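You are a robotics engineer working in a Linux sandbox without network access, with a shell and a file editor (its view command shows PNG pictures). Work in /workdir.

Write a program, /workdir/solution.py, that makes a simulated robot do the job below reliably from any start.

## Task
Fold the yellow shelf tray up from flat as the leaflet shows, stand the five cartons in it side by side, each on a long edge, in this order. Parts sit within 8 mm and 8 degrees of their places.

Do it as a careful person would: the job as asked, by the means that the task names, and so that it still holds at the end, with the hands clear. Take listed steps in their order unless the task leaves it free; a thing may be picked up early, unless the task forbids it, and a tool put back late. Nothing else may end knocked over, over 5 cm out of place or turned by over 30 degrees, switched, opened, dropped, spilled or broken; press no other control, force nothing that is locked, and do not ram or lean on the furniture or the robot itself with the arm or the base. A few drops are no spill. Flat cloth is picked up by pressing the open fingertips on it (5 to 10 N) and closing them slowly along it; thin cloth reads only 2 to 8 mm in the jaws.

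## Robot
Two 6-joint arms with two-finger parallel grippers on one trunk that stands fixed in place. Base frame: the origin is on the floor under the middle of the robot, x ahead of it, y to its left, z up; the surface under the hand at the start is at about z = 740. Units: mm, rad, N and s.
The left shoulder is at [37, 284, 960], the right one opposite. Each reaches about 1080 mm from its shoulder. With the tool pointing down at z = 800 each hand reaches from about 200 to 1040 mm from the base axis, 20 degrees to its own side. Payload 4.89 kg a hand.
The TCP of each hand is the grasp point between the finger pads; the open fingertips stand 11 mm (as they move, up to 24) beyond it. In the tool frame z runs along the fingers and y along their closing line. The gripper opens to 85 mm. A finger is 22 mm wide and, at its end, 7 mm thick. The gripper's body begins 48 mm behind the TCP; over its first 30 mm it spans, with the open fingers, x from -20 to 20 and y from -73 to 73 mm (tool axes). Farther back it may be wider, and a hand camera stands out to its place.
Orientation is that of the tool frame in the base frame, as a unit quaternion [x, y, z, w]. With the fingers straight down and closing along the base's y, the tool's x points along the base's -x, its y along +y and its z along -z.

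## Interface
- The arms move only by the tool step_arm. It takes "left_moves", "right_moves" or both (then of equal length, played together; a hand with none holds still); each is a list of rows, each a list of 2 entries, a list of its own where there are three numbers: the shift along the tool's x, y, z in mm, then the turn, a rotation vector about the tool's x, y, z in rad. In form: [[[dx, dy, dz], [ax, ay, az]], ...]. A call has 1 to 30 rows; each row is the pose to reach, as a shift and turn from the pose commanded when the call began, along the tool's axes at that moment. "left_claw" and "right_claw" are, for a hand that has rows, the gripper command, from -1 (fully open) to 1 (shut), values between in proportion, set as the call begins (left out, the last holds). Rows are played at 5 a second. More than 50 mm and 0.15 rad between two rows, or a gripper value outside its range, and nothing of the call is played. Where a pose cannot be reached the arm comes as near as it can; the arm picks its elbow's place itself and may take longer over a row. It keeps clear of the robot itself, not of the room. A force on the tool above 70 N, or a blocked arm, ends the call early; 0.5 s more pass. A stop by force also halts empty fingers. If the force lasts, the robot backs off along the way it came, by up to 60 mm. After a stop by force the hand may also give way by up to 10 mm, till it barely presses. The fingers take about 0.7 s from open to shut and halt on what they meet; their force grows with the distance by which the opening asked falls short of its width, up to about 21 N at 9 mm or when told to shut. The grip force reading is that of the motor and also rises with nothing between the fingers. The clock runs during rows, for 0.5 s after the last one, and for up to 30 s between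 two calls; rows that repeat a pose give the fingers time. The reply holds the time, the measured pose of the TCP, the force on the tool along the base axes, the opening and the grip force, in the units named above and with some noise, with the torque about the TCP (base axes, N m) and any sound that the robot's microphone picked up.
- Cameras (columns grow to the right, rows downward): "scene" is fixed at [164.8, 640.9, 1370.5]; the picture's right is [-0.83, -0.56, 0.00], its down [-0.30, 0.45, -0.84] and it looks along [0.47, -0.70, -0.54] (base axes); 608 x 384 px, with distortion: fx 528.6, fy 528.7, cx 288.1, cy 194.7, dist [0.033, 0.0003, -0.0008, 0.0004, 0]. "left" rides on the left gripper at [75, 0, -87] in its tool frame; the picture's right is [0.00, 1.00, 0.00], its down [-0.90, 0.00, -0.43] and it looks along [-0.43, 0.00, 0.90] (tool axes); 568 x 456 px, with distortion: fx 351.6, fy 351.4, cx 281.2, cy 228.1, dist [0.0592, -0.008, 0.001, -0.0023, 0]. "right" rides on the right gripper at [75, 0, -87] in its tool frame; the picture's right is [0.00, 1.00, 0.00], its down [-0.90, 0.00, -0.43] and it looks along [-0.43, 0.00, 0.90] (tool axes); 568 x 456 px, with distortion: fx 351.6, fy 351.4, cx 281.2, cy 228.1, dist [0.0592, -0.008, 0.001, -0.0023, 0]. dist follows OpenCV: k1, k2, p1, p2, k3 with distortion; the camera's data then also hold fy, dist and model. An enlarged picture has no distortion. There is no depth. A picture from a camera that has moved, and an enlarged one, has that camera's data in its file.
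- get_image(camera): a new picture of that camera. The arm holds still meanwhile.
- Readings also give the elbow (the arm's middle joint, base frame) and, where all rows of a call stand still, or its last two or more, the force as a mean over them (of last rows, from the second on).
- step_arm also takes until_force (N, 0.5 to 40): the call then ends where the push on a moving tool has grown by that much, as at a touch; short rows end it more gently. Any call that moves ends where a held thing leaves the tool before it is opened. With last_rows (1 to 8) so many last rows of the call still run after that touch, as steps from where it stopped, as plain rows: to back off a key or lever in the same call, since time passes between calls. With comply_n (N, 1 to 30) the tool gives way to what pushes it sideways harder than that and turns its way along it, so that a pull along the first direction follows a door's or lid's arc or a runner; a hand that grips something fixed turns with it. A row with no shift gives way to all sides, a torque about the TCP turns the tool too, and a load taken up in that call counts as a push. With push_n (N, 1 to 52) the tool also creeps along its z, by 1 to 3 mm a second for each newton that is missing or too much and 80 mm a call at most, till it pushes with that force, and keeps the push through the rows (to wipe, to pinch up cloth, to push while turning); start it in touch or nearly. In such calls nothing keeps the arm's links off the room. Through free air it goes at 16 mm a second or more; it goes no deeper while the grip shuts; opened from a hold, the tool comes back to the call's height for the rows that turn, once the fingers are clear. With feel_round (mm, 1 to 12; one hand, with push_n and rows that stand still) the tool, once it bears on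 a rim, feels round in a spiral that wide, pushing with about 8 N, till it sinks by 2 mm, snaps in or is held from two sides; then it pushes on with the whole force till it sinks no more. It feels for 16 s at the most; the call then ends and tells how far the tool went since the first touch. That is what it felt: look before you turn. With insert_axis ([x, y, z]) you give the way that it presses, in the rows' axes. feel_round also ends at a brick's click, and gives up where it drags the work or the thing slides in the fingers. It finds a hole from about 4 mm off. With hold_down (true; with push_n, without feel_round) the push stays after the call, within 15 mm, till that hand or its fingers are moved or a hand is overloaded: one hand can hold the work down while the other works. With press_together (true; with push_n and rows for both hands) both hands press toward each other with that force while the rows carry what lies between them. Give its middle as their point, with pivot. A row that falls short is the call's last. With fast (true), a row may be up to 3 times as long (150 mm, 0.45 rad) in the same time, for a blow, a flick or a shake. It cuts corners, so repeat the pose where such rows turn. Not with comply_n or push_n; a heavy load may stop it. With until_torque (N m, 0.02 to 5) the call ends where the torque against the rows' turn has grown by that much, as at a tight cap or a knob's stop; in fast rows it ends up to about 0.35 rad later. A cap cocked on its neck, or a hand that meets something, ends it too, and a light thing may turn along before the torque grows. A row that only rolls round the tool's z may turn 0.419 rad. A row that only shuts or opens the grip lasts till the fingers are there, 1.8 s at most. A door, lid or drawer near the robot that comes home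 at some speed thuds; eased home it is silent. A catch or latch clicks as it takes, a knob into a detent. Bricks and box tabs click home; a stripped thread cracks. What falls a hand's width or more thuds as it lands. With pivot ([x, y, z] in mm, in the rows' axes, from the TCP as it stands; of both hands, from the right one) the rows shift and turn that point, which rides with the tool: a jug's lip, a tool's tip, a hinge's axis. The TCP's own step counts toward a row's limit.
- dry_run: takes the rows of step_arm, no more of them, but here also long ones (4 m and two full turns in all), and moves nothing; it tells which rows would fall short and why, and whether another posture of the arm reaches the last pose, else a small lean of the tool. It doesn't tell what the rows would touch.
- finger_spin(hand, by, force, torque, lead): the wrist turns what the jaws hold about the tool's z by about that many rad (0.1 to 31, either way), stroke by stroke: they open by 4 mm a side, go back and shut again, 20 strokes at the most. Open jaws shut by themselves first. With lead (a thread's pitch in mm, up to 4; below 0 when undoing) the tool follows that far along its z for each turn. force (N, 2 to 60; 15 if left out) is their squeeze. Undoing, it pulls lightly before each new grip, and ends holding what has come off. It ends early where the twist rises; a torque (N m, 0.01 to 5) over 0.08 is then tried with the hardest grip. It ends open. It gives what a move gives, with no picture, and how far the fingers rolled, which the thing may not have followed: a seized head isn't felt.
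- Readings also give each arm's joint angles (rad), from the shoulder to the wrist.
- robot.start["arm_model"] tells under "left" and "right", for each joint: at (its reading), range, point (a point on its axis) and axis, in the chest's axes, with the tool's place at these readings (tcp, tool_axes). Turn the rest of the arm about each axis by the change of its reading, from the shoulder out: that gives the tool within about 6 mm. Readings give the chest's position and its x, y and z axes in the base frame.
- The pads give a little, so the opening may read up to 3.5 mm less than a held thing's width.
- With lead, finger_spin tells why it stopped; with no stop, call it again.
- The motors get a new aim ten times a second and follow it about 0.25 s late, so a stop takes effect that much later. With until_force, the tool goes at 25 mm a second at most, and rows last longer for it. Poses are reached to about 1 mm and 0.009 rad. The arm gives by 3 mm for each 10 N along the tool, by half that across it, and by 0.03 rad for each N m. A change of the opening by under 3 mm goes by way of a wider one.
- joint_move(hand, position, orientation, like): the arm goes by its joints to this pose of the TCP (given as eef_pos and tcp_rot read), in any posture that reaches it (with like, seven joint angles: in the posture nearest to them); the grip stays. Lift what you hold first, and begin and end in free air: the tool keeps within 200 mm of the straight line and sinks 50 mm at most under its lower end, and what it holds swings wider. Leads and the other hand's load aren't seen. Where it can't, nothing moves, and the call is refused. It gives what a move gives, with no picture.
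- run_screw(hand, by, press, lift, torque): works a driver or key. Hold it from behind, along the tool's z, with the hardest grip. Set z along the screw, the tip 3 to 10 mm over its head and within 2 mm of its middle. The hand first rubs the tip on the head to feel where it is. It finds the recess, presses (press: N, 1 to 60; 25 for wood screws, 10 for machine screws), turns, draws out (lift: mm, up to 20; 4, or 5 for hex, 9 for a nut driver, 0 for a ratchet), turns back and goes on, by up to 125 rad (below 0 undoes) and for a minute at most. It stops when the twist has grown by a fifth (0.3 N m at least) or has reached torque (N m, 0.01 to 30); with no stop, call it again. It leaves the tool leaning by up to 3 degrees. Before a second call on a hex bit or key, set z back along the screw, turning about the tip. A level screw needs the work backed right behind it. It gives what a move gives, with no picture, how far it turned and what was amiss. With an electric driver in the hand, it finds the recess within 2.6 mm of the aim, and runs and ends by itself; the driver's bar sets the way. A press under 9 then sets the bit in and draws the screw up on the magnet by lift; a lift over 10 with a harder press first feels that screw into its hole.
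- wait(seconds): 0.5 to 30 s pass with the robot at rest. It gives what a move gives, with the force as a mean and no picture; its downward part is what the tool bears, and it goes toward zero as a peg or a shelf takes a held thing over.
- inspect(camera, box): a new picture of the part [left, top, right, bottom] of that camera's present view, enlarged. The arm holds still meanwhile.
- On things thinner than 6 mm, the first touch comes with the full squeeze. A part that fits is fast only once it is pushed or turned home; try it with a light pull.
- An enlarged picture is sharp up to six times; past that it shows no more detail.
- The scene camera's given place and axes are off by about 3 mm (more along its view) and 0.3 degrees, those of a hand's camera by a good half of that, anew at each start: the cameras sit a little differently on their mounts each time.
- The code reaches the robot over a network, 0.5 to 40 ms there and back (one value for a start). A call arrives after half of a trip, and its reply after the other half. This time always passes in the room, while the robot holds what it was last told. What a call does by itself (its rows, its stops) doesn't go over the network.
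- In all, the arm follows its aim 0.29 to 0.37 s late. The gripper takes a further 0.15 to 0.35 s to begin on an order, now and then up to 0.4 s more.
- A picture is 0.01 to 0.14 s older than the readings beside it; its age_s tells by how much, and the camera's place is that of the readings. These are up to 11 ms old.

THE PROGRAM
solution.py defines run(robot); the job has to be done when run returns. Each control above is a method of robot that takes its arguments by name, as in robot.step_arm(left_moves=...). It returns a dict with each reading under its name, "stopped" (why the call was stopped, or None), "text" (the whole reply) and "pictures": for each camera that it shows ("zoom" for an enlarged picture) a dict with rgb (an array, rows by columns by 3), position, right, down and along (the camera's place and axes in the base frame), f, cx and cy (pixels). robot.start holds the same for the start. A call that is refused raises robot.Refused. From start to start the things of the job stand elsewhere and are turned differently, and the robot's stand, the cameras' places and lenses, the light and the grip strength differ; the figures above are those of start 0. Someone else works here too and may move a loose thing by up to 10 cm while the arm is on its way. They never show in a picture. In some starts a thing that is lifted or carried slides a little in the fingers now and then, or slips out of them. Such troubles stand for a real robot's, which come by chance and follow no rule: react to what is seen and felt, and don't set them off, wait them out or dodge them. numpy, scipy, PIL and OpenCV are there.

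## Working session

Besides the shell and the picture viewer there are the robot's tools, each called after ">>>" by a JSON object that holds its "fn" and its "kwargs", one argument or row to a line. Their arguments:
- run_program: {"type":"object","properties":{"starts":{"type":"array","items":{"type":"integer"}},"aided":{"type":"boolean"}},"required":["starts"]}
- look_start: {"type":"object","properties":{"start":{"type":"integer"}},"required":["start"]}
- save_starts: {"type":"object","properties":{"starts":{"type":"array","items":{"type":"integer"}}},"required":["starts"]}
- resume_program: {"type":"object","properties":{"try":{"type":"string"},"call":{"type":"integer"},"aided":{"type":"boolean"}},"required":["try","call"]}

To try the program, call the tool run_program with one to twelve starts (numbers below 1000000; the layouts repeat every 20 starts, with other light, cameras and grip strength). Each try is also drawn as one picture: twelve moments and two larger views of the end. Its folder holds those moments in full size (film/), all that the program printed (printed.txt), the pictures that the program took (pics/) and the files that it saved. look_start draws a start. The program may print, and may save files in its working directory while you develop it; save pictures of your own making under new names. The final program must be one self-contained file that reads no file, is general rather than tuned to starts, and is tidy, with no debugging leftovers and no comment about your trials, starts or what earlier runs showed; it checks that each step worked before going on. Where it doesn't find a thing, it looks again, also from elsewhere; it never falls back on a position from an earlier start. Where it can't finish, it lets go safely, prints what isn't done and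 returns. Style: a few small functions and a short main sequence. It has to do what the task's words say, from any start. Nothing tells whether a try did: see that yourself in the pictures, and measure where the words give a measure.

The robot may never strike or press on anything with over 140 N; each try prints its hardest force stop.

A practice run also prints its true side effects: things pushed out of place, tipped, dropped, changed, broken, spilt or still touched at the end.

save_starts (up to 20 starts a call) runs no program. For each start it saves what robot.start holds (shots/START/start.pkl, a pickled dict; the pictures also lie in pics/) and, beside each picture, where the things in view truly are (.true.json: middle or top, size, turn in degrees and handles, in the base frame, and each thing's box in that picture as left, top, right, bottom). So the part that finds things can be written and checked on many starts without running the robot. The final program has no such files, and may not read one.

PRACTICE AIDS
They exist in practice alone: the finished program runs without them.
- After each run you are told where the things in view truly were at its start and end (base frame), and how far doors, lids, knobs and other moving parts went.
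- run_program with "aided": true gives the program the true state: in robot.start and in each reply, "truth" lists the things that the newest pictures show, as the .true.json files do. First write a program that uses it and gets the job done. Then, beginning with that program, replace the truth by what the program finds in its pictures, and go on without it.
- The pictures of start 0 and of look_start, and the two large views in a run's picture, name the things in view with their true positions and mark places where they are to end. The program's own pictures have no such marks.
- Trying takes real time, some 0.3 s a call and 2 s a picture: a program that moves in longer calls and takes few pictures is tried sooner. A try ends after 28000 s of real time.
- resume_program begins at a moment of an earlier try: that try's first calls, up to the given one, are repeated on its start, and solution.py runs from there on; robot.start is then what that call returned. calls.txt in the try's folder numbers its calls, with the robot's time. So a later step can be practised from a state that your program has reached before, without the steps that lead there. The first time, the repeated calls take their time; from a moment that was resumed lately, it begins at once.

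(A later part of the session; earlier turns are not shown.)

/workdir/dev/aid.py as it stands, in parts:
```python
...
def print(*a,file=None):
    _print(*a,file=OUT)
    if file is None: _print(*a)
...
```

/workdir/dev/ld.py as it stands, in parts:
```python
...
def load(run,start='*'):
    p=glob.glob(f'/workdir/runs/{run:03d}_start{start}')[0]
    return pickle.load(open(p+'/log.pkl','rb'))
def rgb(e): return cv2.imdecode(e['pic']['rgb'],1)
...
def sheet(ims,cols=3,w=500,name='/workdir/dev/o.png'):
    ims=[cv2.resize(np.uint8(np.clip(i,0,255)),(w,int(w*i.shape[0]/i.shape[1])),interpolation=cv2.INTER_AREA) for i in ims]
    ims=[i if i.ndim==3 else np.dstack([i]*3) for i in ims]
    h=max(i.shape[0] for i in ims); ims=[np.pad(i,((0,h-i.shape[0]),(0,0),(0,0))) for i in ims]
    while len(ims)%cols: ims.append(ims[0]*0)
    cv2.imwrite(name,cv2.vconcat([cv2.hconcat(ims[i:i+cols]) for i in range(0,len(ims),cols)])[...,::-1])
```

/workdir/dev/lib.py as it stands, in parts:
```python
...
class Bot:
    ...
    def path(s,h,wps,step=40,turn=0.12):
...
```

```bash
cd /workdir; cat src/e_load.py src/f_main.py
```

```text
# ---------------------------------------------------------------- loading

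GRIP = tips(10, 0, -GRIP_DEPTH, 0, THICK)  # the tool in the carton's frame; the camera just sees the band


class Held:
    """A carton in the hand, whose print shows how it has slid since it was gripped."""

    def __init__(self, view):
        self.origin = refine_carton(view, view.tool @ inv(GRIP), 5, 0.4)[0]
        x, y, _ = apply(GRIP @ inv(view.tool) @ self.origin, (50, 0, 0))  # its best seen part; the pads set its yaw
        self.gripped = self.pose = inv(GRIP) @ shift(x - 50, y)
        self.prints = {blur: self.top_print(view, self.pose, blur) for blur in (4, 1)}

    @staticmethod
    def top_print(view, pose, blur):
        x, y = np.meshgrid(np.arange(-35, 92, 0.5), np.arange(-8, 8.1, 0.5))
        patch = np.log(view.sample(view.rgb, apply(view.tool @ pose, np.dstack([x, y, 0 * x])))[..., 0] + 0.1)
        patch = np.tanh(8 * (cv2.GaussianBlur(patch, (0, 0), blur) - cv2.GaussianBlur(patch, (0, 0), 4 + 2 * blur)))
        return patch / norm(patch)

    def update(self, view):
        """Find the carton's pose in the tool's frame anew."""
        slid = lambda v: self.gripped @ shift(40 + v[0], v[1] / 4, v[2]) @ turn("y", v[3]) @ shift(-40)
        unlike = lambda v, blur: -np.sum(self.top_print(view, slid(v), blur) * self.prints[blur])
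        guesses = itertools.product(range(-15, 16, 3), [0], range(-18, 10, 3), range(-15, 16, 3))
        values = min(guesses, key=lambda v: unlike(v, 4))
        for blur in self.prints:
            simplex = values + blur * np.eye(5, 4)
            values = minimize(unlike, values, (blur,), "Nelder-Mead", options=dict(initial_simplex=simplex, xatol=0.02)).x
        if unlike(values, 1) > -0.5:
            raise Trouble("the carton hangs askew in the hand")
        self.pose = slid(values)


def pick_carton(arms, end, carton):
    arms.travel(end, shift(z=GRIP_DEPTH + 20) @ carton @ GRIP, jaws=42)
    carton, match = refine_carton(arms.view(end), carton, 9, 0.7)
    if match < MATCH:
        raise Trouble("the carton is not where it was")
    arms.move(end, [shift(z=GRIP_DEPTH + 6) @ carton @ GRIP])
    if not arms.move(end, [carton @ GRIP], step=5, until_force=5):
        raise Trouble("a finger met the carton's top")
    arms.grip(end, THICK - 4, THICK + 3, "carton")
    arms.carton = Held(arms.view(end))
    arms.nudge(end, (0, 0, 35), step=12)


def sight(arms, tray, end):
    """Hold the carton beside the tray, and measure both in one picture."""
    arms.travel(end, tray.pose @ shift(30, 125, CLEAR + TALL) @ inv(arms.carton.pose))
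    view, bare = arms.view(end), copy.copy(tray)
    arms.carton.update(view)
    for carton in [view.tool @ arms.carton.pose] + [tray.slot(number) for number in range(tray.cartons)]:
        view.free &= ~view.draw(carton, box_faces(2.5))
    bare.cartons = 0
    fit_tray(view, bare)
    if misfit(view, bare) > 0.08 or np.any(np.abs(bare.place - tray.place) > (12, 12, 5)):
        raise Trouble("the tray is not where it was")
    tray.place = bare.place


def over_slot(tray, carton, along, aside, rise):
    """Tool pose with the held carton so far off its slot.

    Beside others it leans away to leave room for the finger, but so little that it rights itself."""
    lean, foot = 7 if 0 < tray.cartons < 4 else 0, shift(0, THICK / 2, -TALL)
    return tray.slot(tray.cartons) @ shift(along, aside, rise) @ foot @ turn("x", -lean) @ inv(carton.pose @ foot)


def lower_carton(arms, tray, end, along):
    """Lower the carton into the tray; False if it lands on the rim.

    The last one has no room to lean: it finds its gap by sliding first, and stops above the floor."""
    carton, last = arms.carton, tray.cartons == 4
    at = lambda aside, rise: over_slot(tray, carton, along, aside, rise)
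    if not arms.move(end, [at(10, RIM + 12)], step=5, until_force=4):
        raise Trouble("the carton met its neighbour")
    carton.update(arms.view(end))
    rise = finger_reach(THICK) - carton.pose[2, 3] + 3 if last else 2
    if last:
        arms.move(end, [at(10, RIM + 6), at(-5, RIM + 6), at(-4, RIM + 6)], step=3)
    arms.move(end, [at(-4 if last else 10, rise)], step=4, until_force=4)
    carton.update(arms.view(end))
    feet = apply(arms.measured(end) @ carton.pose, [(s * LONG / 2, 0, -TALL) for s in SIGNS])
    if feet[:, 2].max() < TABLE + FLOOR + rise + 8:
        return True
    arms.nudge(end, (0, 0, 12), step=6)
    return False


def stand_carton(arms, tray, end):
    """Lower the carton beside the others, slide its foot up to them and let it settle."""
    sight(arms, tray, end)
    offsets = sorted((0, 2.5, -2.5, 5, -5), key=lambda along: abs(along - tray.offset[end]))
    arms.move(end, [over_slot(tray, arms.carton, offsets[0], 10, CLEAR)], step=20)
    for tray.offset[end] in offsets:
        if lower_carton(arms, tray, end, tray.offset[end]):
            break
    else:
        tray.offset[end] = 0
        raise Trouble("the carton did not go down into the tray")
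    if tray.cartons < 4:
        for way in (-14, 2.5):
            arms.nudge(end, way * tray.pose[:3, 1], step=3)
    arms.stay(end, 5, jaws=THICK + 4)
    tray.cartons += 1
    arms.move(end, [arms.aim[end] @ shift(z=-height) for height in (25, 50)], step=8)


def straighten(arms, tray):
    """Lift the newest carton by its upper edge till it stands, should it lean toward the near wall."""
    end, foot, arc = 1 if tray.place[1] > 0 else -1, (tray.cartons - 1) * THICK - INSIDE, []
    for lean in np.linspace(65, 0, 14):
        v, z = foot + THICK * cos(lean) + TALL * sin(lean) + 12, TALL * cos(lean) - np.interp(lean, (45, 65), (18, 36))
        arc.append(tips(0, v, z if v > INSIDE + 16 else max(z, RIM + 4)))
    arms.park(-end)
    take_station(arms, tray, end, arc[0], jaws=0)
    arms.move(end, [tray.pose @ pose for pose in arc[1:]], step=4, until_force=6)
    arms.nudge(end, 8 * tray.pose[:3, 1])


def put_back(arms, end):
    """Stand the carton in its comb again."""
    goal = arms.carton.origin @ inv(arms.carton.pose)
    arms.travel(end, shift(z=40) @ goal)
    arms.move(end, [goal], step=4, until_force=4)
    arms.stay(end, jaws=THICK + 12)


# ---------------------------------------------------------------- the job

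def look_around(arms, tray, bench):
    bench.leaflet = survey(arms, tray)
    find_tray(arms, tray)
    bench.look(arms, tray)
    bench.front = min([apply(tray.pose, tray.outline()[:, :3])[:, 0].min()] + [c[0, 3] - 90 for c in bench.cartons]) + 15


def next_bend(tray, panel, angle, first, most):
    """How far to bend a panel: a little more each time that it sprang back too far."""
    again = panel in tray.bends and angle > 60
    tray.bends[panel] = min(most, tray.bends[panel] + (92 - angle) / 0.6) if again else first
    return tray.bends[panel]


def raise_wall(arms, tray, bench):
    """Stand up one more long wall, the roomier one first."""
    bench.look(arms, tray)
    side = max(tray.walls_to_do,
               key=lambda side: (side in tray.loose_walls, bench.clearance(wall_room(side), tray.place)[0]))
    if tray.walls[side] < 86:
        make_room(arms, tray, bench, wall_room(side))
        fold_wall(arms, tray, side, next_bend(tray, side, tray.walls[side], 156, 166))
        find_tray(arms, tray)
    if tray.walls[side] < 86:
        raise Trouble("the long wall has sprung back")
    tray.walls_to_do.remove(side)


def turn_ears(arms, tray, bench, end):
    bench.look(arms, tray)
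    make_room(arms, tray, bench, ear_room(end))
    ears = {side: tray.ears[end, side] for side in SIGNS}
    fold_ears(arms, tray, end, {side: next_bend(tray, (end, side), angle, 134, 150) for side, angle in ears.items()
                                if angle < 78 or (end, side) not in tray.bends})
    find_tray(arms, tray)
    if min(tray.ears[end, side] for side in SIGNS) < 78 or min(tray.walls.values()) < 84:
        raise Trouble("an ear or its wall has sprung back")


def close_end(arms, tray, bench):
    """Fold and lock one more end wall, the roomier one first."""
    bench.look(arms, tray)
    end = max((end for end in SIGNS if not tray.tabs[end]),
              key=lambda end: (end in tray.loose_ends, bench.clearance(end_room(end), tray.place)[0]))
    make_room(arms, tray, bench, end_room(end))
    fold_end(arms, tray, end)
    find_tray(arms, tray)
    if arms.clicks == tray.tabs[-end] or tray.ends[end][0] < 72:
        raise Trouble("the end wall has not locked")
    tray.tabs[end], tray.ends[end] = arms.clicks - tray.tabs[-end], [90, 180]
    tray.loose_ends.clear()
    if all(tray.tabs.values()):
        tray.walls, tray.loose_walls = {side: 90 for side in SIGNS}, set()


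def load_carton(arms, tray, bench, standing):
    """Stand one more carton in the tray."""
    if tray.cartons == standing:
        if not any(arms.holding.values()):
            found = find_cartons(arms, tray)
            end = 1 if found[1] else -1
            if not found[end]:
                raise Trouble("no carton stands in a comb")
            pick_carton(arms, end, min(found[end], key=lambda carton: norm(carton[:2, 3] - tray.place[:2])))
        end = 1 if arms.holding[1] else -1
        arms.park(-end)
        stand_carton(arms, tray, end)
    else:
        straighten(arms, tray)
    if not stack_stands(find_tray(arms, tray), tray):
        raise Trouble("the cartons do not stand side by side in the tray")


def withdraw(arms):
    """Raise both hands, the higher one first; only a carton stays in the jaws."""
    for end in sorted(SIGNS, key=lambda end: -arms.aim[end][2, 3]):
        if arms.holding[end] == "tray":
            arms.nudge(end, (0, 0, -LIFT), step=5, until_force=2)
        if arms.holding[end] != "carton" and 1 < arms.opening(end) < 30:
            arms.stay(end, jaws=arms.opening(end) + 8, slack=40)
        arms.back_off(end)
        arms.park(end)


def persist(arms, tray, bench, step, *arguments):
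    """Do a step; after a trouble raise the hands, look at the tray again and try anew."""
    for attempt in range(6):
        try:
            if attempt:
                withdraw(arms)
            if attempt and tray.place is not None:
                find_tray(arms, tray)
            step(arms, tray, bench, *arguments)
            return True
        except Trouble as trouble:
            print(f"Trouble: {trouble}.")
    return False


def let_go(arms):
    """Leave both hands empty and clear of everything."""
    try:
        for end in SIGNS:
            if arms.holding[end] == "carton":
                put_back(arms, end)
        withdraw(arms)
    except Trouble as trouble:
        print(f"Not done: clearing the hands ({trouble}).")


STEPS = {"finding the things": (look_around,),
         "the first long wall": (raise_wall,), "the second long wall": (raise_wall,),
         "the left ears": (turn_ears, 1), "the right ears": (turn_ears, -1),
         "the first end wall": (close_end,), "the second end wall": (close_end,),
         **{f"carton {number + 1}": (load_carton, number) for number in range(5)}}


def run(robot):
    arms, tray, bench, to_do = Arms(robot), Tray(), Bench(), list(STEPS)
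    while to_do and persist(arms, tray, bench, *STEPS[to_do[0]]):
        to_do.pop(0)
    let_go(arms)
    print(f"Not done: {', '.join(to_do)}." if to_do else "The tray is folded and holds the five cartons.")
```

```bash
cd /workdir; cat src/c_plan.py src/d_fold.py
```

```text
# ---------------------------------------------------------------- finding room

def hand_balls(jaws, *stations):
    """Balls (u, v, z, radius) that cover a hand at each of these poses."""
    finger = [(jaws / 2 + 3, finger_reach(jaws) - 10, 12), (jaws / 2 + 12, -18, 18), (43 + jaws / 7, -62, 20)]
    hand = np.array([(0, s * y, h, r) for s in SIGNS for y, h, r in finger]
                    + [(0, 0, -110, 42), (0, 0, -170, 42), (0, 0, -240, 50), (-40, 0, -101, 19), (80, 0, -99, 20)])
    return np.vstack([np.c_[apply(station, hand[:, :3]), hand[:, 3]] for station in stations])


def floor_hold(end, side=None):
    """Where a hand holds the floor: open, away from the long wall of this side, or else shut, near its end."""
    return tips(56 * end, -28 * side, 0, 90, 85) if side else tips(62 * end, 0, 0, toward(end))


def wall_room(side):
    return np.vstack([hand_balls(0, *[tips(70 * end, 126 * side, 0) for end in SIGNS]),
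                      hand_balls(85, *[floor_hold(end, side) for end in SIGNS])])


def ear_room(end):
    return hand_balls(0, floor_hold(-end), *[behind_ear(end, side, a) for side in SIGNS for a in (-70, -5, 45)])


def end_room(end):
    return np.vstack([hand_balls(0, floor_hold(-end), tips(234 * end, 0, 0, toward(-end))),
                      hand_balls(40, tips(135 * end, 0, 47, 90, 40, 35 * end))])


class Bench:
    """What stands round the tray, and the room that it leaves."""

    def __init__(self):
        self.leaflet, self.cartons = None, []
        self.front = None  # the table is known to reach this near

    def look(self, arms, tray):
        self.cartons = sum(find_cartons(arms, tray).values(), [])
        if len(self.cartons) < 5:
            raise Trouble("not all cartons were found")

    def clearance(self, balls, places):
        """For each place (x, y, yaw) of the tray, how far its balls stay from cartons, combs and leaflet."""
        u, v, z, radius = balls.T
        x0, y0, yaw = np.atleast_2d(places).T[:, :, None]
        x, y = x0 + cos(yaw) * u - sin(yaw) * v, y0 + sin(yaw) * u + cos(yaw) * v
        gap = (self.leaflet[0] + self.leaflet[1] * y - x + 0.3 * z) / 1.08
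        for carton in self.cartons:
            along, across = (np.abs((x - carton[0, 3]) * carton[0, i] + (y - carton[1, 3]) * carton[1, i]) for i in (0, 1))
            for length, width, top in ((LONG / 2, THICK / 2, COMB_TOP), (75, 28, 30)):
                beyond = [np.maximum(d, 0) ** 2 for d in (along - length, across - width, z - top)]
                gap = np.minimum(gap, np.sqrt(beyond[0] + beyond[1] + beyond[2]))
        return (gap - radius).min(axis=1)

    def best_place(self, tray, balls):
        """The place to work in: roomy, square to the robot, on the table and with a free way to it."""
        here, outline = tray.place, tray.outline()
        places = np.array([(here[0] + dx, here[1] + dy, 90 + yaw) for dx in range(-120, 121, 10)
                           for dy in range(-160, 161, 10) for yaw in range(-36, 37, 6)])
        u, v, _, margin = np.vstack([outline, balls[balls[:, 2] < 15]]).T  # fingertips need the table too
        front = (places[:, :1] + cos(places[:, 2:]) * u - sin(places[:, 2:]) * v - margin).min(axis=1)
        places = places[(front >= self.front) & (np.abs(skew(places)) < 36)]
        room = np.minimum(self.clearance(balls, places), self.clearance(outline, places) + 10)
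        merit = (np.minimum(room, 40) - 0.04 * norm(places[:, :2] - here[:2], axis=1)
                 - 0.2 * np.abs(places[:, 2] - 90) - 0.5 * np.maximum(stretch(places) - 810, 0))
        lifted = outline + [0, 0, LIFT - 12, 0]
        needed = min(8, self.clearance(lifted, here)[0] - 1)
        for place in places[np.argsort(-merit)]:
            if self.clearance(lifted, np.linspace(here, place, 15)).min() >= needed:
                return place
        raise Trouble("there is no free place for the tray")


def stretch(place):
    """How far a place is from the farther shoulder."""
    return np.hypot(place[..., 0] - 60, np.abs(place[..., 1]) + 420)


def skew(place):
    """How far the tray is turned from square to the line of sight."""
    return place[..., 2] - 90 - np.degrees(np.arctan2(place[..., 1], place[..., 0]))


def carry_tray(arms, tray, place):
    """Move the tray by a long wall that stands."""
    side = 1 if tray.walls[1] > 70 else -1
    end = 1 if tray.place[1] > 0 else -1
    grip = tips(0, 56 * side, 10, toward(end))
    arms.park(-end)
    take_station(arms, tray, end, grip, jaws=40)
    arms.grip(end, 0.5, 6, "tray")
    way = [on_table(*step) @ shift(z=LIFT) @ grip for step in np.linspace(tray.place, place, 5)]
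    tray.place = place
    arms.move(end, way, step=20)
    arms.move(end, [tray.pose @ grip], step=4, until_force=4)
    arms.stay(end, jaws=40)


def make_room(arms, tray, bench, balls):
    """Move the tray if the hands would come too near anything at their next work."""
    room = bench.clearance(balls, tray.place)[0]
    awkward = abs(skew(tray.place)) > 39 or stretch(tray.place) > 850
    if (room < 15 or awkward) and max(tray.walls.values()) > 70:
        place = bench.best_place(tray, balls)
        if bench.clearance(balls, place)[0] > room + 4 or awkward:
            carry_tray(arms, tray, place)
            find_tray(arms, tray)
    if bench.clearance(balls, tray.place)[0] < 3:
        raise Trouble("the hands have no room beside the tray")


# ---------------------------------------------------------------- folding

def take_station(arms, tray, end, station, jaws):
    """Bring a hand down to a pose in the tray's frame, once it sees that the tray is still there."""
    goal = tray.pose @ station
    arms.travel(end, shift(z=70) @ goal, jaws)
    check_tray(arms.view(end), tray)
    arms.move(end, [goal], step=20)


def touch_down(arms, end):
    missed = arms.nudge(end, (0, 0, -14), step=2.5, until_force=2.5)
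    if missed or arms.aim[end][2, 3] - finger_reach(arms.opening(end)) > TABLE + 6:
        raise Trouble(f"the {HAND[end]} hand did not feel the table where it should")


def hold_floor(arms, tray, end, side=None):
    """Press the tray's floor to the table, and keep pressing. Half open fingers would buckle."""
    jaws = 85 if side else 0
    take_station(arms, tray, end, shift(z=8) @ floor_hold(end, side), jaws)
    touch_down(arms, end)
    arms.stay(end, 5, push_n=35, hold_down=True)


def lift_edge(arms, end, outward, force, first, last):
    """Press the shut fingers on a panel's edge and follow an arc, slowly at first, so that friction raises it."""
    push = dict(push_n=force, insert_axis=(-outward @ arms.aim[end][:3, :3]).round(3).tolist())
    arms.stay(end, 6, **push)
    angles = first + (last - first) * np.linspace(0, 1, 18) ** 1.6
    arc = [51.5 * (outward * cos(angle + 3) + (0, 0, sin(angle))) for angle in angles]
    arms.move(end, [shift(*point - arc[0]) @ arms.aim[end] for point in arc[1:]], **push)


def peel(arms, tray, end, edge, outward, facing, first_lift, second_lift):
    """Raise a flat panel till it stays a little open, then take it up again from lower down."""
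    edge, outward = np.array([*edge, 0.0]), np.array([*outward, 0.0])
    take_station(arms, tray, end, tips(*(edge + 19 * outward + (0, 0, 8)), facing), jaws=0)
    touch_down(arms, end)
    ground, outward = arms.aim[end], tray.pose[:3, :3] @ outward
    arms.nudge(end, -8 * outward - (0, 0, 0.8), step=3)
    lift_edge(arms, end, outward, *first_lift)
    arms.call("wait", seconds=3)
    arms.back_off(end, 30 * outward - (0, 0, 8))
    arms.move(end, [shift(*(0, 0, 2) + gap * outward) @ ground for gap in (2, 2, 2, -8)], step=15)
    lift_edge(arms, end, outward, *second_lift)


def crease(arms, end, path, way_back):
    """Bend a panel well past square and hold it there, so that it springs back to square."""
    arms.move(end, path, step=7)
    arms.call("wait", seconds=10)
    arms.move(end, path[::-1][:way_back], step=10)
    arms.nudge(end, (0, 0, 50))


def fold_wall(arms, tray, side, bend):
    end = side if skew(tray.place) <= 0 else -side  # the pairing that keeps the arms apart
    arms.park(end)
    hold_floor(arms, tray, -end, side)
    tray.loose_walls.add(side)
    at = lambda v, z, u=70: tips(u * end, (v + 11) * side, z)
    if tray.walls[side] < 45:
        peel(arms, tray, end, (25 * end, 106.5 * side), (0, side), 90, (13, 0, 36), (9, 12, 48))
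        rise = [at(74, 38, 25), at(65, 38, 25), at(65, 38)]
    else:
        take_station(arms, tray, end, at(96, 24), jaws=0)
        rise = [at(87, 33), at(74, 38), at(65, 38)]
    arms.move(end, [tray.pose @ pose for pose in rise], step=7)
    crease(arms, end, [tray.pose @ at(55 + 39 * cos(a), 39 * sin(a)) for a in np.linspace(76, bend, 7)], 7)
    arms.back_off(-end)
    tray.walls[side] = 90
    tray.ears[1, side] = tray.ears[-1, side] = -21


def behind_ear(end, side, angle):
    """Tool pose on an ear's arc. It leans back so that only the fingertips push: higher up the ear jams."""
    radius, lean = np.interp(angle, (45, 90), (41, 35.5)), np.interp(angle, (-45, -5), (0, 15))
    back = np.degrees(np.arctan2(cos(angle + 20) * side, sin(angle + 20) * end))
    return (shift((105.4 + radius * cos(angle)) * end, (55 - radius * sin(angle)) * side, 9)
            @ turn("z", back) @ turn("y", lean) @ turn("z", -back) @ tips(0, 0, 0))


def square_walls(arms, tray, end):
    for side in SIGNS:
        arms.travel(end, tray.pose @ tips(75 * end, 84 * side, 28), jaws=0)
        arms.move(end, [tray.pose @ tips(75 * end, 64 * side, 28)], step=2, until_force=3)
        arms.move(end, [tray.pose @ tips(75 * end, 76 * side, z) for z in (28, 70)])
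        tray.walls[side] = 90


def fold_ears(arms, tray, end, bends):
    arms.park(end)
    hold_floor(arms, tray, -end)
    for side, bend in bends.items():
        start = 10 if tray.ears[end, side] > 60 else -70
        take_station(arms, tray, end, behind_ear(end, side, start), jaws=0)
        crease(arms, end, [tray.pose @ behind_ear(end, side, a) for a in np.linspace(start, bend, 12)], 6)
        tray.ears[end, side] = 90
    square_walls(arms, tray, end)
    arms.back_off(-end)


def behind_end(tray, end, places):
    """Tool poses with the edge of the shut fingertips at each (u, z), outside the end wall."""
    return [tray.pose @ tips((u + 11) * end, 0, max(z, 3), toward(-end)) for u, z in places]


def raise_end(arms, tray, end):
    """Swing the whole flap up round its first crease, and bend it till it no longer hangs outward.

    The finger has to rise with the flap: friction on a level push holds the outer wall down."""
    outer, inner = tray.ends[end]
    out, up = (52 * part(outer) + 55 * part(outer + inner) for part in (cos, sin))
    if out > 80 and up < 25:
        peel(arms, tray, end, (214.5 * end, 0), (end, 0), toward(-end), (8, 0, 52), (6, 12, 34))
        radius, start = 97, 26
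    else:
        arms.travel(end, tray.pose @ tips(232 * end, 0, 4, toward(-end)), jaws=0)
        radius, start = np.hypot(out, up) - 6, np.degrees(np.arctan2(up, out))
    if outer + inner < 90:
        arc = [(107.7 + radius * cos(a), radius * sin(a) - 22) for a in np.linspace(start, 82, 8)]
        arms.move(end, behind_end(tray, end, arc + [(115, 73), (104, 72), (92, 65)]), step=6)
        arms.call("wait", seconds=3)
        arms.move(end, behind_end(tray, end, [(112, 66), (200, 64), (200, 3)]), step=12)


def crease_ridge(arms, tray, end):
    """Stand the outer wall up and wipe over its top, lest the inner crease alone take all the bend."""
    arc = [(107.7 + 52 * cos(a), 52 * sin(a) - 12) for a in np.linspace(12, 82, 11)]
    arms.move(end, behind_end(tray, end, arc + [(110, 50), (109, 58)]), step=7)
    arms.move(end, behind_end(tray, end, [(102, 58), (97, 49)]), step=3)
    arms.call("wait", seconds=5)
    arms.move(end, behind_end(tray, end, [(112, 62)]) + [tray.pose @ tips(121 * end, 0, 62)], step=6)
    arms.aim[end] = arms.measured(end)


def straddle(tray, end, u, z, jaws, lean=0):
    """Tool pose with the jaws across the end wall and the tip of the outer pad at (u, z)."""
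    return tray.pose @ tips((u - jaws / 2 * cos(lean)) * end, 0, z + jaws / 2 * sin(lean), 90, jaws, lean * end)


def roll_inner_wall(arms, tray, end):
    """One finger stands the outer wall up while the other turns the inner wall down."""
    swing = [straddle(tray, end, 113 + 46.5 * cos(a), 62 - 46.5 * sin(a), 40, a) for a in range(0, 36, 7)]
    upright = [straddle(tray, end, 110, 37, 40, a) for a in range(35, -1, -7)]
    arms.move(end, swing[:1], jaws=40, step=8)
    arms.move(end, swing[1:] + upright + [straddle(tray, end, 110, 24, 40)], step=7)


def lock_end(arms, tray, end):
    """Pinch the double wall shut, easing its tabs over the floor, then stroke it down till both click home."""
    at = lambda z, jaws=6: straddle(tray, end, 109.2, z, jaws)
    for jaws, z in ((30, 20), (21, 9), (13, 7)):
        arms.move(end, [at(z, jaws)] * 2, jaws=jaws, step=4)
    arms.move(end, [at(7), at(7), at(7), at(14)], jaws=0, step=2)
    if arms.opening(end) < 4.5:
        raise Trouble("the end wall is not between the fingers")
    for _ in range(4):
        if arms.clicks - tray.tabs[-end] < 2:
            arms.stay(end, 2, jaws=15)
            arms.move(end, [at(28)], step=8)
            arms.stay(end, 2, jaws=3)
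            arms.move(end, [at(12)], step=2, until_force=25)
    arms.stay(end, 3, jaws=22)
    arms.back_off(end, (0, 0, 60))


def fold_end(arms, tray, end):
    arms.park(end)
    hold_floor(arms, tray, -end)
    if min(tray.walls.values()) < 84:
        square_walls(arms, tray, end)
    tray.loose_ends.add(end)
    if tray.ends[end][0] < 72:
        raise_end(arms, tray, end)
        crease_ridge(arms, tray, end)
        roll_inner_wall(arms, tray, end)
    else:
        arms.travel(end, straddle(tray, end, 112, 24, 40), jaws=40)
    lock_end(arms, tray, end)
    tray.ends[end] = [90, 180]
    arms.back_off(-end)
```

```bash
cd /workdir; cat dev/aid.py dev/ld.py; ls runs/061_start77; for s in 77 72; do echo == $s; cat runs/061_start$s/printed.txt; grep -n -i -B6 -A8 "FAILED" runs/061_start$s/dev.txt | cut -c1-260 | head -60; done
```

```text
# ================= development wrapper (not part of the final program)
import pickle, sys, copy
np.set_printoptions(suppress=True, precision=1)
LOG=[]; TR={}; STATE={}; OUT=open('dev.txt','w',buffering=1)
_print=print
def print(*a,file=None):
    _print(*a,file=OUT)
    if file is None: _print(*a)
_view=Arms.view
def _v(self,end):
    v=_view(self,end); v.truth=self.reply.get('truth'); p=dict(self.reply['pictures'][HAND[end]]); p['rgb']=cv2.imencode('.png',p['rgb'])[1]
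    f=sys._getframe(1); label=f.f_code.co_name; g=f; tray=None
    while g and tray is None: tray=g.f_locals.get('tray'); g=g.f_back
    LOG.append(dict(label=label,up=f.f_back.f_code.co_name,end=end,pic=p,tool=self.measured(end),jaws=self.opening(end),truth=v.truth,tray=copy.deepcopy(tray.__dict__) if tray else None,clock=self.reply['clock']))
    return v
Arms.view=_v
def tparts(T): return {''.join(w[0] for w in t['name'].replace('yellow shelf tray','').split()) or 'b':t for t in T or [] if 'shelf' in t['name']}
def tplace(T):
    P=tparts(T)
    if 'b' not in P: return None
    b=P['b']; yaw=b['yaw']%180
    if 'low' in P and 'row' in P:
        d=np.subtract(P['low']['centre'],P['row']['centre']); yaw=(yaw+np.clip((np.degrees(np.arctan2(d[1],d[0]))%180)-yaw,-.5,.5))
    return np.array([*b['centre'][:2],yaw])
def tangles(T): return ' '.join(f"{k}={t['now']:.0f}" for k,t in sorted(tparts(T).items()) if abs(t.get('now',0))>3)
def tcartons(T): return [t for t in T or [] if t['name']=='sealed battery carton']
_find_tray=find_tray
def find_tray(arms,tray):
    v=_find_tray(arms,tray); t=tplace(v.truth); STATE['n']=tray.cartons
    print(f"{arms.reply['clock']:.0f} tray",tray.place,'err',tray.place-t if t is not None else '','walls',np.array(list(tray.walls.values())),'ends',np.ravel(list(tray.ends.values())).round(),'ears',[int(x) for x in tray.ears.values()],'clicks',arms.clicks,'|',tangles(v.truth),file=OUT)
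    return v
TRACE=open('trace.txt','w',buffering=1)
_move=Arms.move
def _m(self,end,waypoints,jaws=None,step=40,slack=15,**o):
    global WORST
    P=subdivide(self.aim[end],waypoints,step); M=self.robot.start.get('arm_model',ARM_MODEL); q=self.reply[HAND[end]+'_joint angles']; O=self.measured(-end)
    oh=hand_spheres(O[:3,3],O[:3,:3],self.opening(-end)); oa=arm_spheres(M[HAND[-end]],self.reply[HAND[-end]+'_joint angles']); g=a=999
    for T in P[::-2][::-1]:
        q,_=arm_ik(M[HAND[end]],T[:3,3],T[:3,:3],q); h=hand_spheres(T[:3,3],T[:3,:3],max(self.opening(end),jaws or 0)); m=arm_spheres(M[HAND[end]],q)
        g=min(g,gap(h,oh)); a=min(a,gap(np.vstack([h,m]),oa),gap(m,oh))
    f=sys._getframe(1); names=[]
    while f and len(names)<4: names.append(f.f_code.co_name); f=f.f_back
    if min(g,a)<12: print('CLOSE hand/arm',round(g),round(a),names,file=OUT)
    if g<0: raise RuntimeError('hands would meet')
    try: r=_move(self,end,waypoints,jaws,step,slack,**o)
    except Trouble:
        print('FAILED MOVE',names,self.reply[HAND[end]+'_eef_pos'],self.reply[HAND[end]+'_wrist_force'],self.opening(end),'goal',P[-1][:3,3],[l for l in self.reply['text'].split('\n') if not l.startswith(('left_','right_','chest','clock'))],file=OUT); raise
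    TRACE.write(f"{self.reply['clock']:.0f} {HAND[end]} {'/'.join(n for n in names if n not in ('stay','nudge','_m'))} p={np.round(self.measured(end)[:3,3]-[0,0,740],1)} f={self.reply[HAND[end]+'_wrist_force']} w={self.opening(end)} c={self.clicks} g={self.reply[HAND[end]+'_grasp_force']} ow={self.opening(-end)}\n")
    for l in self.reply['text'].split('\n'):
        if not l.startswith(('left_','right_','chest','clock','left joints','right joints','stopped in','stops so','heard: click')): print('NOTE',l[:200],names[:2])
    if self.reply['stopped'] and 'touch_down' not in names: print('STOP',self.reply['stopped'][:90],names[:2],file=OUT)
    return r
Arms.move=_m
_run=run
def run(robot):
    try: _run(robot)
    finally: pickle.dump(LOG,open('log.pkl','wb'))

_upd=Held.update
def _u(self,view):
    _upd(self,view); d=inv(self.gripped)@self.pose; txt=''; T=view.tool@self.pose
    if view.truth and tcartons(view.truth):
        c=apply(T,[0,0,-TALL/2]); t=min(tcartons(view.truth),key=lambda t:norm(t['centre']-c)); txt=f"true-est {(t['centre']-c)@T[:3,:3]} tilt {t['tilt']} vs {np.degrees(np.arccos(T[2,2])):.1f}"
    print('  held',(GRIP@self.gripped)[:2,3],'slid',d[:3,3],'pitch',round(np.degrees(np.arcsin(d[0,2])),1),round(float(np.sum(self.top_print(view,self.pose,1)*self.prints[1])),2),txt,file=OUT)
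Held.update=_u
_sight=sight
def sight(arms,tray,end):
    p=tray.place; h=_sight(arms,tray,end); t=tplace(LOG[-1]['truth'])
    print(f"{arms.reply['clock']:.0f} sight",tray.cartons,'moved',tray.place-p,'err',tray.place-t if t is not None else '',file=OUT)
    return h
import sys,pickle,numpy as np,cv2,time,glob
sys.path.insert(0,'/workdir/dev')
from prog import *
np.set_printoptions(suppress=True,precision=1,linewidth=160)
def load(run,start='*'):
    p=glob.glob(f'/workdir/runs/{run:03d}_start{start}')[0]
    return pickle.load(open(p+'/log.pkl','rb'))
def rgb(e): return cv2.imdecode(e['pic']['rgb'],1)
def mkview(e):
    p=dict(e['pic']); p['rgb']=rgb(e); return View(p,e['tool'],e['jaws'])
def mktray(e):
    t=Tray(); t.__dict__.update(pickle.loads(pickle.dumps(e['tray']))); return t
def tparts(T): return {''.join(w[0] for w in t['name'].replace('yellow shelf tray','').split()) or 'b':t for t in T or [] if 'shelf' in t['name']}
def tcartons(T): return [t for t in T or [] if t['name']=='sealed battery carton']
def sheet(ims,cols=3,w=500,name='/workdir/dev/o.png'):
    ims=[cv2.resize(np.uint8(np.clip(i,0,255)),(w,int(w*i.shape[0]/i.shape[1])),interpolation=cv2.INTER_AREA) for i in ims]
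    ims=[i if i.ndim==3 else np.dstack([i]*3) for i in ims]
    h=max(i.shape[0] for i in ims); ims=[np.pad(i,((0,h-i.shape[0]),(0,0),(0,0))) for i in ims]
    while len(ims)%cols: ims.append(ims[0]*0)
    cv2.imwrite(name,cv2.vconcat([cv2.hconcat(ims[i:i+cols]) for i in range(0,len(ims),cols)])[...,::-1])
calls.txt
dev.txt
film
film.png
log.pkl
pics
printed.txt
solution.py
trace.txt
== 77
Trouble: the carton slipped out of the right hand.
Trouble: no carton stands in a comb.
Trouble: no carton stands in a comb.
Trouble: no carton stands in a comb.
Trouble: no carton stands in a comb.
Trouble: no carton stands in a comb.
Not done: carton 5.
32-  held [-1.4 -0.8] slid [-0.8  1.4 -0.2] pitch 0.2 0.98 true-est [-0.   0.3 -0.1] tilt 1 vs 0.3
33-906 sight 3 moved [ 2.2  1.5 -0.4] err [-2.1  2.6 -0.6]
34-  held [-1.4 -0.8] slid [-0.7  1.2 -0.1] pitch 0.0 0.96 true-est [-1.   0.6  0.2] tilt 6 vs 6.9
35-  held [-1.4 -0.8] slid [-0.6  1.1 -0.1] pitch 0.1 0.96 true-est [-0.7 -0.   0.3] tilt 6 vs 6.9
36-937 tray [ 472.9 -147.2   90.4] err [-4.1  1.8 -0.1] walls [90 90] ends [ 90 180  90 180] ears [96, 105, 94, 92] clicks 4 | bw=89 fw=91 lbe=90 liw=91 low=90 lwt=88 rbe=90 riw=92 row=90 rwt=88
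37-stack 4 True [(array([ 0., -5., 56.]), 0), (array([  1., -26.,  56.]), 0), (array([  1., -46.,  56.]), 0), (array([ 1., 17., 56.]), 0)]
38:FAILED MOVE ['travel', 'sight', 'sight', 'stand_carton'] [617.8, -410.0, 990.4] [0.4, -0.7, -0.6] 0.0 goal [ 347.  -108.   988.1] ["right joints allow a turn about the tool's z of: [3.665, -2.443]", 'stopped in row 3 (right hand): the held thing left the to
39-Trouble: the carton slipped out of the right hand.
40-967 tray [ 472.9 -147.2   91. ] err [-4.1  1.8  0.5] walls [90 90] ends [ 90 180  90 180] ears [96, 105, 94, 92] clicks 4 | bw=89 fw=91 lbe=90 liw=91 low=90 lwt=88 rbe=90 riw=92 row=90 rwt=88
41-Trouble: no carton stands in a comb.
42-1026 tray [ 472.9 -146.9   91. ] err [-4.1  2.1  0.5] walls [90 90] ends [ 90 180  90 180] ears [96, 105, 94, 92] clicks 4 | bw=89 fw=91 lbe=90 liw=91 low=90 lwt=88 rbe=90 riw=92 row=90 rwt=88
43-Trouble: no carton stands in a comb.
44-1086 tray [ 472.9 -146.9   91. ] err [-4.1  2.1  0.5] walls [90 90] ends [ 90 180  90 180] ears [96, 105, 94, 92] clicks 4 | bw=89 fw=91 lbe=90 liw=91 low=90 lwt=88 rbe=90 riw=92 row=90 rwt=88
45-Trouble: no carton stands in a comb.
46-1145 tray [ 473.4 -146.9   90.6] err [-3.6  2.1  0.1] walls [90 90] ends [ 90 180  90 180] ears [96, 105, 94, 92] clicks 4 | bw=89 fw=91 lbe=90 liw=91 low=90 lwt=88 rbe=90 riw=92 row=90 rwt=88
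== 72
Trouble: the carton slipped out of the left hand.
The tray is folded and holds the five cartons.
8-STOP stopped in row 11 (right hand): the force on the tool changed by as much as was asked; the ['square_walls', 'fold_ears']
9-STOP stopped in row 11 (right hand): the force on the tool changed by as much as was asked; the ['square_walls', 'fold_ears']
10-409 tray [740.8 -82.4  96.7] err [-0.2 -1.4  0.1] walls [93. 90.] ends [0. 0. 0. 0.] ears [93, 90, 90, 90] clicks 0 | bw=92 fw=92 lbe=94 lfe=92 rbe=94 rfe=89
11-529 tray [744.6 -80.1  96.3] err [1.6 1.9 0.1] walls [91.5 90.8] ends [ 0.  0. 84. 90.] ears [98, 94, 90, 90] clicks 2 | bw=91 fw=91 lbe=90 lfe=90 liw=92 low=90 lwt=89 rbe=94 rfe=89
12-566 tray [ 681.1 -102.6   60.2] err [-1.9 -1.6 -0.1] walls [93.5 89.2] ends [  0.   0.  90. 180.] ears [89, 86, 90, 90] clicks 2 | bw=91 fw=91 lbe=90 lfe=90 liw=92 low=90 lwt=89 rbe=94 rfe=89
13-678 tray [ 682.6 -103.6   60.6] err [-2.4 -2.6  0. ] walls [93.  89.2] ends [ 85. 177.  90. 180.] ears [89, 86, 90, 90] clicks 4 | bw=91 fw=91 lbe=90 liw=91 low=90 lwt=88 rbe=90 riw=92 row=90 rwt=88
14:FAILED MOVE ['travel', 'sight', 'sight', 'stand_carton'] [727.6, 189.7, 905.5] [0.4, 0.4, -0.5] 0.0 goal [727.7 189.4 988. ] ["left joints allow a turn about the tool's z of: [3.316, -2.618]", 'stopped in row 3 (left hand): the held thing left the tool; the
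15-Trouble: the carton slipped out of the left hand.
16-712 tray [ 683.3 -102.9   61. ] err [-1.7 -1.9  0.4] walls [90 90] ends [ 90 180  90 180] ears [89, 86, 90, 90] clicks 4 | bw=91 fw=91 lbe=90 liw=91 low=90 lwt=88 rbe=90 riw=92 row=90 rwt=88
17-  held [-2.1 -1.2] slid [ 1.2  0.1 -0.3] pitch -0.2 0.98 true-est [-1.6  2.   0.8] tilt 1 vs 0.2
18-739 sight 0 moved [ 2.   3.8 -0.5] err [ 0.3  1.9 -0.5]
19-  held [-2.1 -1.2] slid [ 1.1  0.2 -0.1] pitch -0.1 0.98 true-est [-1.5  1.7  0.4] tilt 0 vs 0.4
20-  held [-2.1 -1.2] slid [ 1.4  0.2 -0.4] pitch -0.2 0.98 true-est [-1.1  1.1  1. ] tilt 1 vs 0.1
21-778 tray [ 685.3 -103.1   61.3] err [-2.7 -1.1  0.9] walls [90 90] ends [ 90 180  90 180] ears [89, 86, 90, 90] clicks 4 | bw=91 fw=91 lbe=90 liw=91 low=90 lwt=88 rbe=90 riw=92 row=90 rwt=88
22-stack 1 True [(array([  1., -41.,  56.]), 0)]
```

```bash
cd /workdir; grep FAILED runs/061_start77/dev.txt runs/061_start72/dev.txt runs/04[56]_start54/dev.txt| cut -c1-600; grep -n "^9[3-7]" runs/061_start77/trace.txt | cut -c1-200; grep -n "^\(69\|70\|71\)[0-9] " runs/061_start72/trace.txt | cut -c1-200; python3 - <<'E'
import sys; sys.path.insert(0,'dev')
from ld import *
L=load(61,77)
ix=[i for i,e in enumerate(L) if 940<e['clock']<1000]
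for i in ix: print(i,L[i]['label'],L[i]['end'],round(L[i]['clock']),[(t['name'],t['centre'],t.get('yaw'),t.get('tilt')) for t in L[i]['truth'] if ('carton' in t['name'] or 'comb' in t['name']) and t['centre'][1]<-280])
sheet([rgb(L[i]) for i in ix if L[i]['end']==-1][:9])
E
```

```text
runs/061_start77/dev.txt:FAILED MOVE ['travel', 'sight', 'sight', 'stand_carton'] [617.8, -410.0, 990.4] [0.4, -0.7, -0.6] 0.0 goal [ 347.  -108.   988.1] ["right joints allow a turn about the tool's z of: [3.665, -2.443]", 'stopped in row 3 (right hand): the held thing left the tool; the commanded pose is now the measured one']
runs/061_start72/dev.txt:FAILED MOVE ['travel', 'sight', 'sight', 'stand_carton'] [727.6, 189.7, 905.5] [0.4, 0.4, -0.5] 0.0 goal [727.7 189.4 988. ] ["left joints allow a turn about the tool's z of: [3.316, -2.618]", 'stopped in row 3 (left hand): the held thing left the tool; the commanded pose is now the measured one']
runs/045_start54/dev.txt:FAILED MOVE ['carry_tray', 'make_room', 'raise_wall', 'persist'] [597.4, -12.9, 819.4] [-0.3, 0.5, -0.2] 0.0 goal [600.5 -12.8 819. ] ["right joints allow a turn about the tool's z of: [4.189, -1.92]"]
runs/046_start54/dev.txt:FAILED MOVE ['nudge', 'pick_carton', 'load_carton', 'persist'] [629.8, -354.3, 896.4] [0.3, -0.1, 0.5] 0.0 goal [ 630.9 -354.6  896. ] ["right joints allow a turn about the tool's z of: [3.142, -2.793]"]
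30:94 left travel/hover/park/find_tray p=[547.2 271.3 381.5] f=[-0.6, -0.6, -0.5] w=85.3 c=0 g=0.1 ow=85.4
31:96 right travel/hover/find_tray/find_tray p=[ 551.6 -198.3  159.5] f=[0.4, 0.4, 0.0] w=85.4 c=0 g=0.1 ow=85.3
32:97 right travel/hover/find_tray/find_tray p=[ 542.1 -125.2  268.6] f=[0.2, -0.6, 0.4] w=85.4 c=0 g=0.0 ow=85.3
280:930 right _s/stand_carton/load_carton p=[ 443.  -133.7  117.9] f=[-0.9, 0.9, -0.3] w=24.4 c=4 g=0.2 ow=84.8
281:932 right stand_carton/load_carton/persist/run p=[ 437.  -135.1  167.8] f=[0.1, -1.1, -0.6] w=24.9 c=4 g=0.1 ow=84.8
282:936 right travel/hover/find_tray/find_tray p=[ 452.7 -145.5  271. ] f=[-0.1, 0.3, 0.2] w=85.5 c=4 g=0.1 ow=84.8
283:942 right travel/hover/find_cartons/load_carton p=[ 600.4 -386.7  380.9] f=[-1.0, -0.1, 0.2] w=85.5 c=4 g=0.1 ow=84.8
284:946 right travel/pick_carton/load_carton/persist p=[ 625.  -413.7  157.8] f=[-0.3, 0.0, -0.1] w=42.5 c=4 g=0.1 ow=84.8
285:949 right pick_carton/load_carton/persist/run p=[ 626.4 -415.8  146.2] f=[0.6, -0.2, 0.4] w=42.5 c=4 g=0.0 ow=84.8
286:951 right pick_carton/load_carton/persist/run p=[ 626.4 -417.2  119.1] f=[-0.4, -0.7, -0.5] w=42.5 c=4 g=0.0 ow=84.8
287:953 right _s/grip/pick_carton p=[ 626.5 -417.2  119. ] f=[-0.1, 0.6, -0.6] w=20.5 c=4 g=21.2 ow=84.8
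288:956 right pick_carton/load_carton/persist p=[ 626.8 -417.5  154.9] f=[-0.7, 0.1, -0.5] w=20.5 c=4 g=20.9 ow=84.8
289:957 right travel/sight/sight/stand_carton p=[ 625.2 -418.2  251.9] f=[0.2, -0.3, 1.2] w=5.1 c=4 g=1.4 ow=84.8
290:959 left back_off/withdraw/persist/run p=[529.4 323.8 431.6] f=[0.3, 0.5, 0.4] w=84.8 c=4 g=0.0 ow=0.0
291:961 left travel/hover/park/withdraw p=[528.2 322.9 381. ] f=[-0.4, 0.5, 0.6] w=84.8 c=4 g=0.1 ow=0.0
292:962 right back_off/withdraw/persist/run p=[ 617.1 -408.7  301.1] f=[0.3, -0.2, -0.3] w=0.0 c=4 g=13.7 ow=84.8
293:964 right travel/hover/park/withdraw p=[ 612.9 -411.7  380.7] f=[-0.1, 0.4, -0.8] w=85.3 c=4 g=0.0 ow=84.8
294:966 right travel/hover/find_tray/find_tray p=[ 451.2 -147.6  272.7] f=[0.4, -0.2, -0.2] w=85.3 c=4 g=0.0 ow=84.8
295:972 right travel/hover/find_cartons/load_carton p=[ 612.3 -412.7  381.7] f=[0.1, 0.7, 0.2] w=85.3 c=4 g=0.1 ow=84.8
296:976 left travel/hover/find_cartons/load_carton p=[419.1 323.5 380.3] f=[0.2, 1.2, 0.2] w=84.8 c=4 g=0.0 ow=85.3
297:978 right travel/hover/find_cartons/load_carton p=[ 502.  -408.7  380.5] f=[-0.6, 0.2, 0.2] w=85.3 c=4 g=0.0 ow=84.8
206:691 left travel/pick_carton/load_carton/persist p=[725.2 192.7 160.3] f=[-0.3, 0.4, 0.2] w=42.2 c=4 g=0.0 ow=85.4
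207:693 left pick_carton/load_carton/persist/run p=[727.2 190.7 145.4] f=[-0.1, -0.5, -0.4] w=42.2 c=4 g=0.0 ow=85.4
208:695 left pick_carton/load_carton/persist/run p=[727.9 189.5 118.7] f=[-0.4, -1.2, -0.4] w=42.2 c=4 g=0.1 ow=85.4
209:698 left _s/grip/pick_carton p=[727.7 189.4 118.4] f=[-0.5, -0.1, -0.9] w=20.3 c=4 g=37.6 ow=85.4
210:701 left pick_carton/load_carton/persist p=[727.  189.  154.1] f=[0.5, -0.6, -0.6] w=2.4 c=4 g=2.0 ow=85.4
211:703 right back_off/withdraw/persist/run p=[ 704.8 -418.1  432.2] f=[0.3, -0.3, 1.3] w=85.4 c=4 g=0.0 ow=0.0
212:704 right travel/hover/park/withdraw p=[ 706.4 -416.9  381.7] f=[0.8, 0.8, -0.3] w=85.4 c=4 g=0.1 ow=0.0
213:706 left back_off/withdraw/persist/run p=[726.6 189.8 215.3] f=[0.1, -0.5, -0.3] w=0.0 c=4 g=29.2 ow=85.4
214:708 left travel/hover/park/withdraw p=[704.4 248.6 380.9] f=[-0.1, 0.2, -0.2] w=85.4 c=4 g=0.1 ow=85.4
215:710 right travel/hover/find_tray/find_tray p=[664.1 -94.3 271. ] f=[-1.1, -0.6, 0.1] w=85.4 c=4 g=0.0 ow=85.4
216:717 right travel/hover/find_cartons/load_carton p=[ 707.7 -417.6  379.2] f=[-0.5, 0.6, 0.0] w=85.4 c=4 g=0.0 ow=85.4
78 find_cartons -1 944 [('sealed battery carton', [636.0, -412.0, 800.0], 25.0, 0), ('carton comb', [624.0, -386.0, 755.0], -65.0, 0)]
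79 pick_carton -1 948 [('sealed battery carton', [636.0, -412.0, 800.0], 25.0, 0), ('carton comb', [624.0, -386.0, 755.0], -65.0, 0)]
80 pick_carton -1 954 [('sealed battery carton', [636.0, -412.0, 801.0], 25.0, 1), ('carton comb', [624.0, -386.0, 755.0], -65.0, 0)]
81 find_tray -1 967 [('sealed battery carton', [588.0, -376.0, 780.0], 21.0, 90)]
82 find_cartons 1 969 [('sealed battery carton', [588.0, -376.0, 780.0], 21.0, 90)]
83 find_cartons -1 974 [('sealed battery carton', [588.0, -376.0, 780.0], 21.0, 90), ('carton comb', [624.0, -386.0, 755.0], -65.0, 0)]
84 find_cartons 1 977 [('sealed battery carton', [588.0, -376.0, 780.0], 21.0, 90), ('carton comb', [624.0, -386.0, 755.0], -65.0, 0)]
85 find_cartons -1 980 [('sealed battery carton', [588.0, -376.0, 780.0], 21.0, 90), ('carton comb', [624.0, -386.0, 755.0], -65.0, 0)]
86 find_cartons 1 982 [('sealed battery carton', [588.0, -376.0, 780.0], 21.0, 90), ('carton comb', [624.0, -386.0, 755.0], -65.0, 0)]
87 find_cartons -1 985 [('sealed battery carton', [588.0, -376.0, 780.0], 21.0, 90), ('carton comb', [624.0, -386.0, 755.0], -65.0, 0)]
88 find_cartons 1 990 [('sealed battery carton', [588.0, -376.0, 780.0], 21.0, 90), ('carton comb', [624.0, -386.0, 755.0], -65.0, 0)]
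89 find_cartons -1 994 [('sealed battery carton', [588.0, -376.0, 780.0], 21.0, 90), ('carton comb', [624.0, -386.0, 755.0], -65.0, 0)]
90 find_cartons 1 998 [('sealed battery carton', [588.0, -376.0, 780.0], 21.0, 90), ('carton comb', [624.0, -386.0, 755.0], -65.0, 0)]
```

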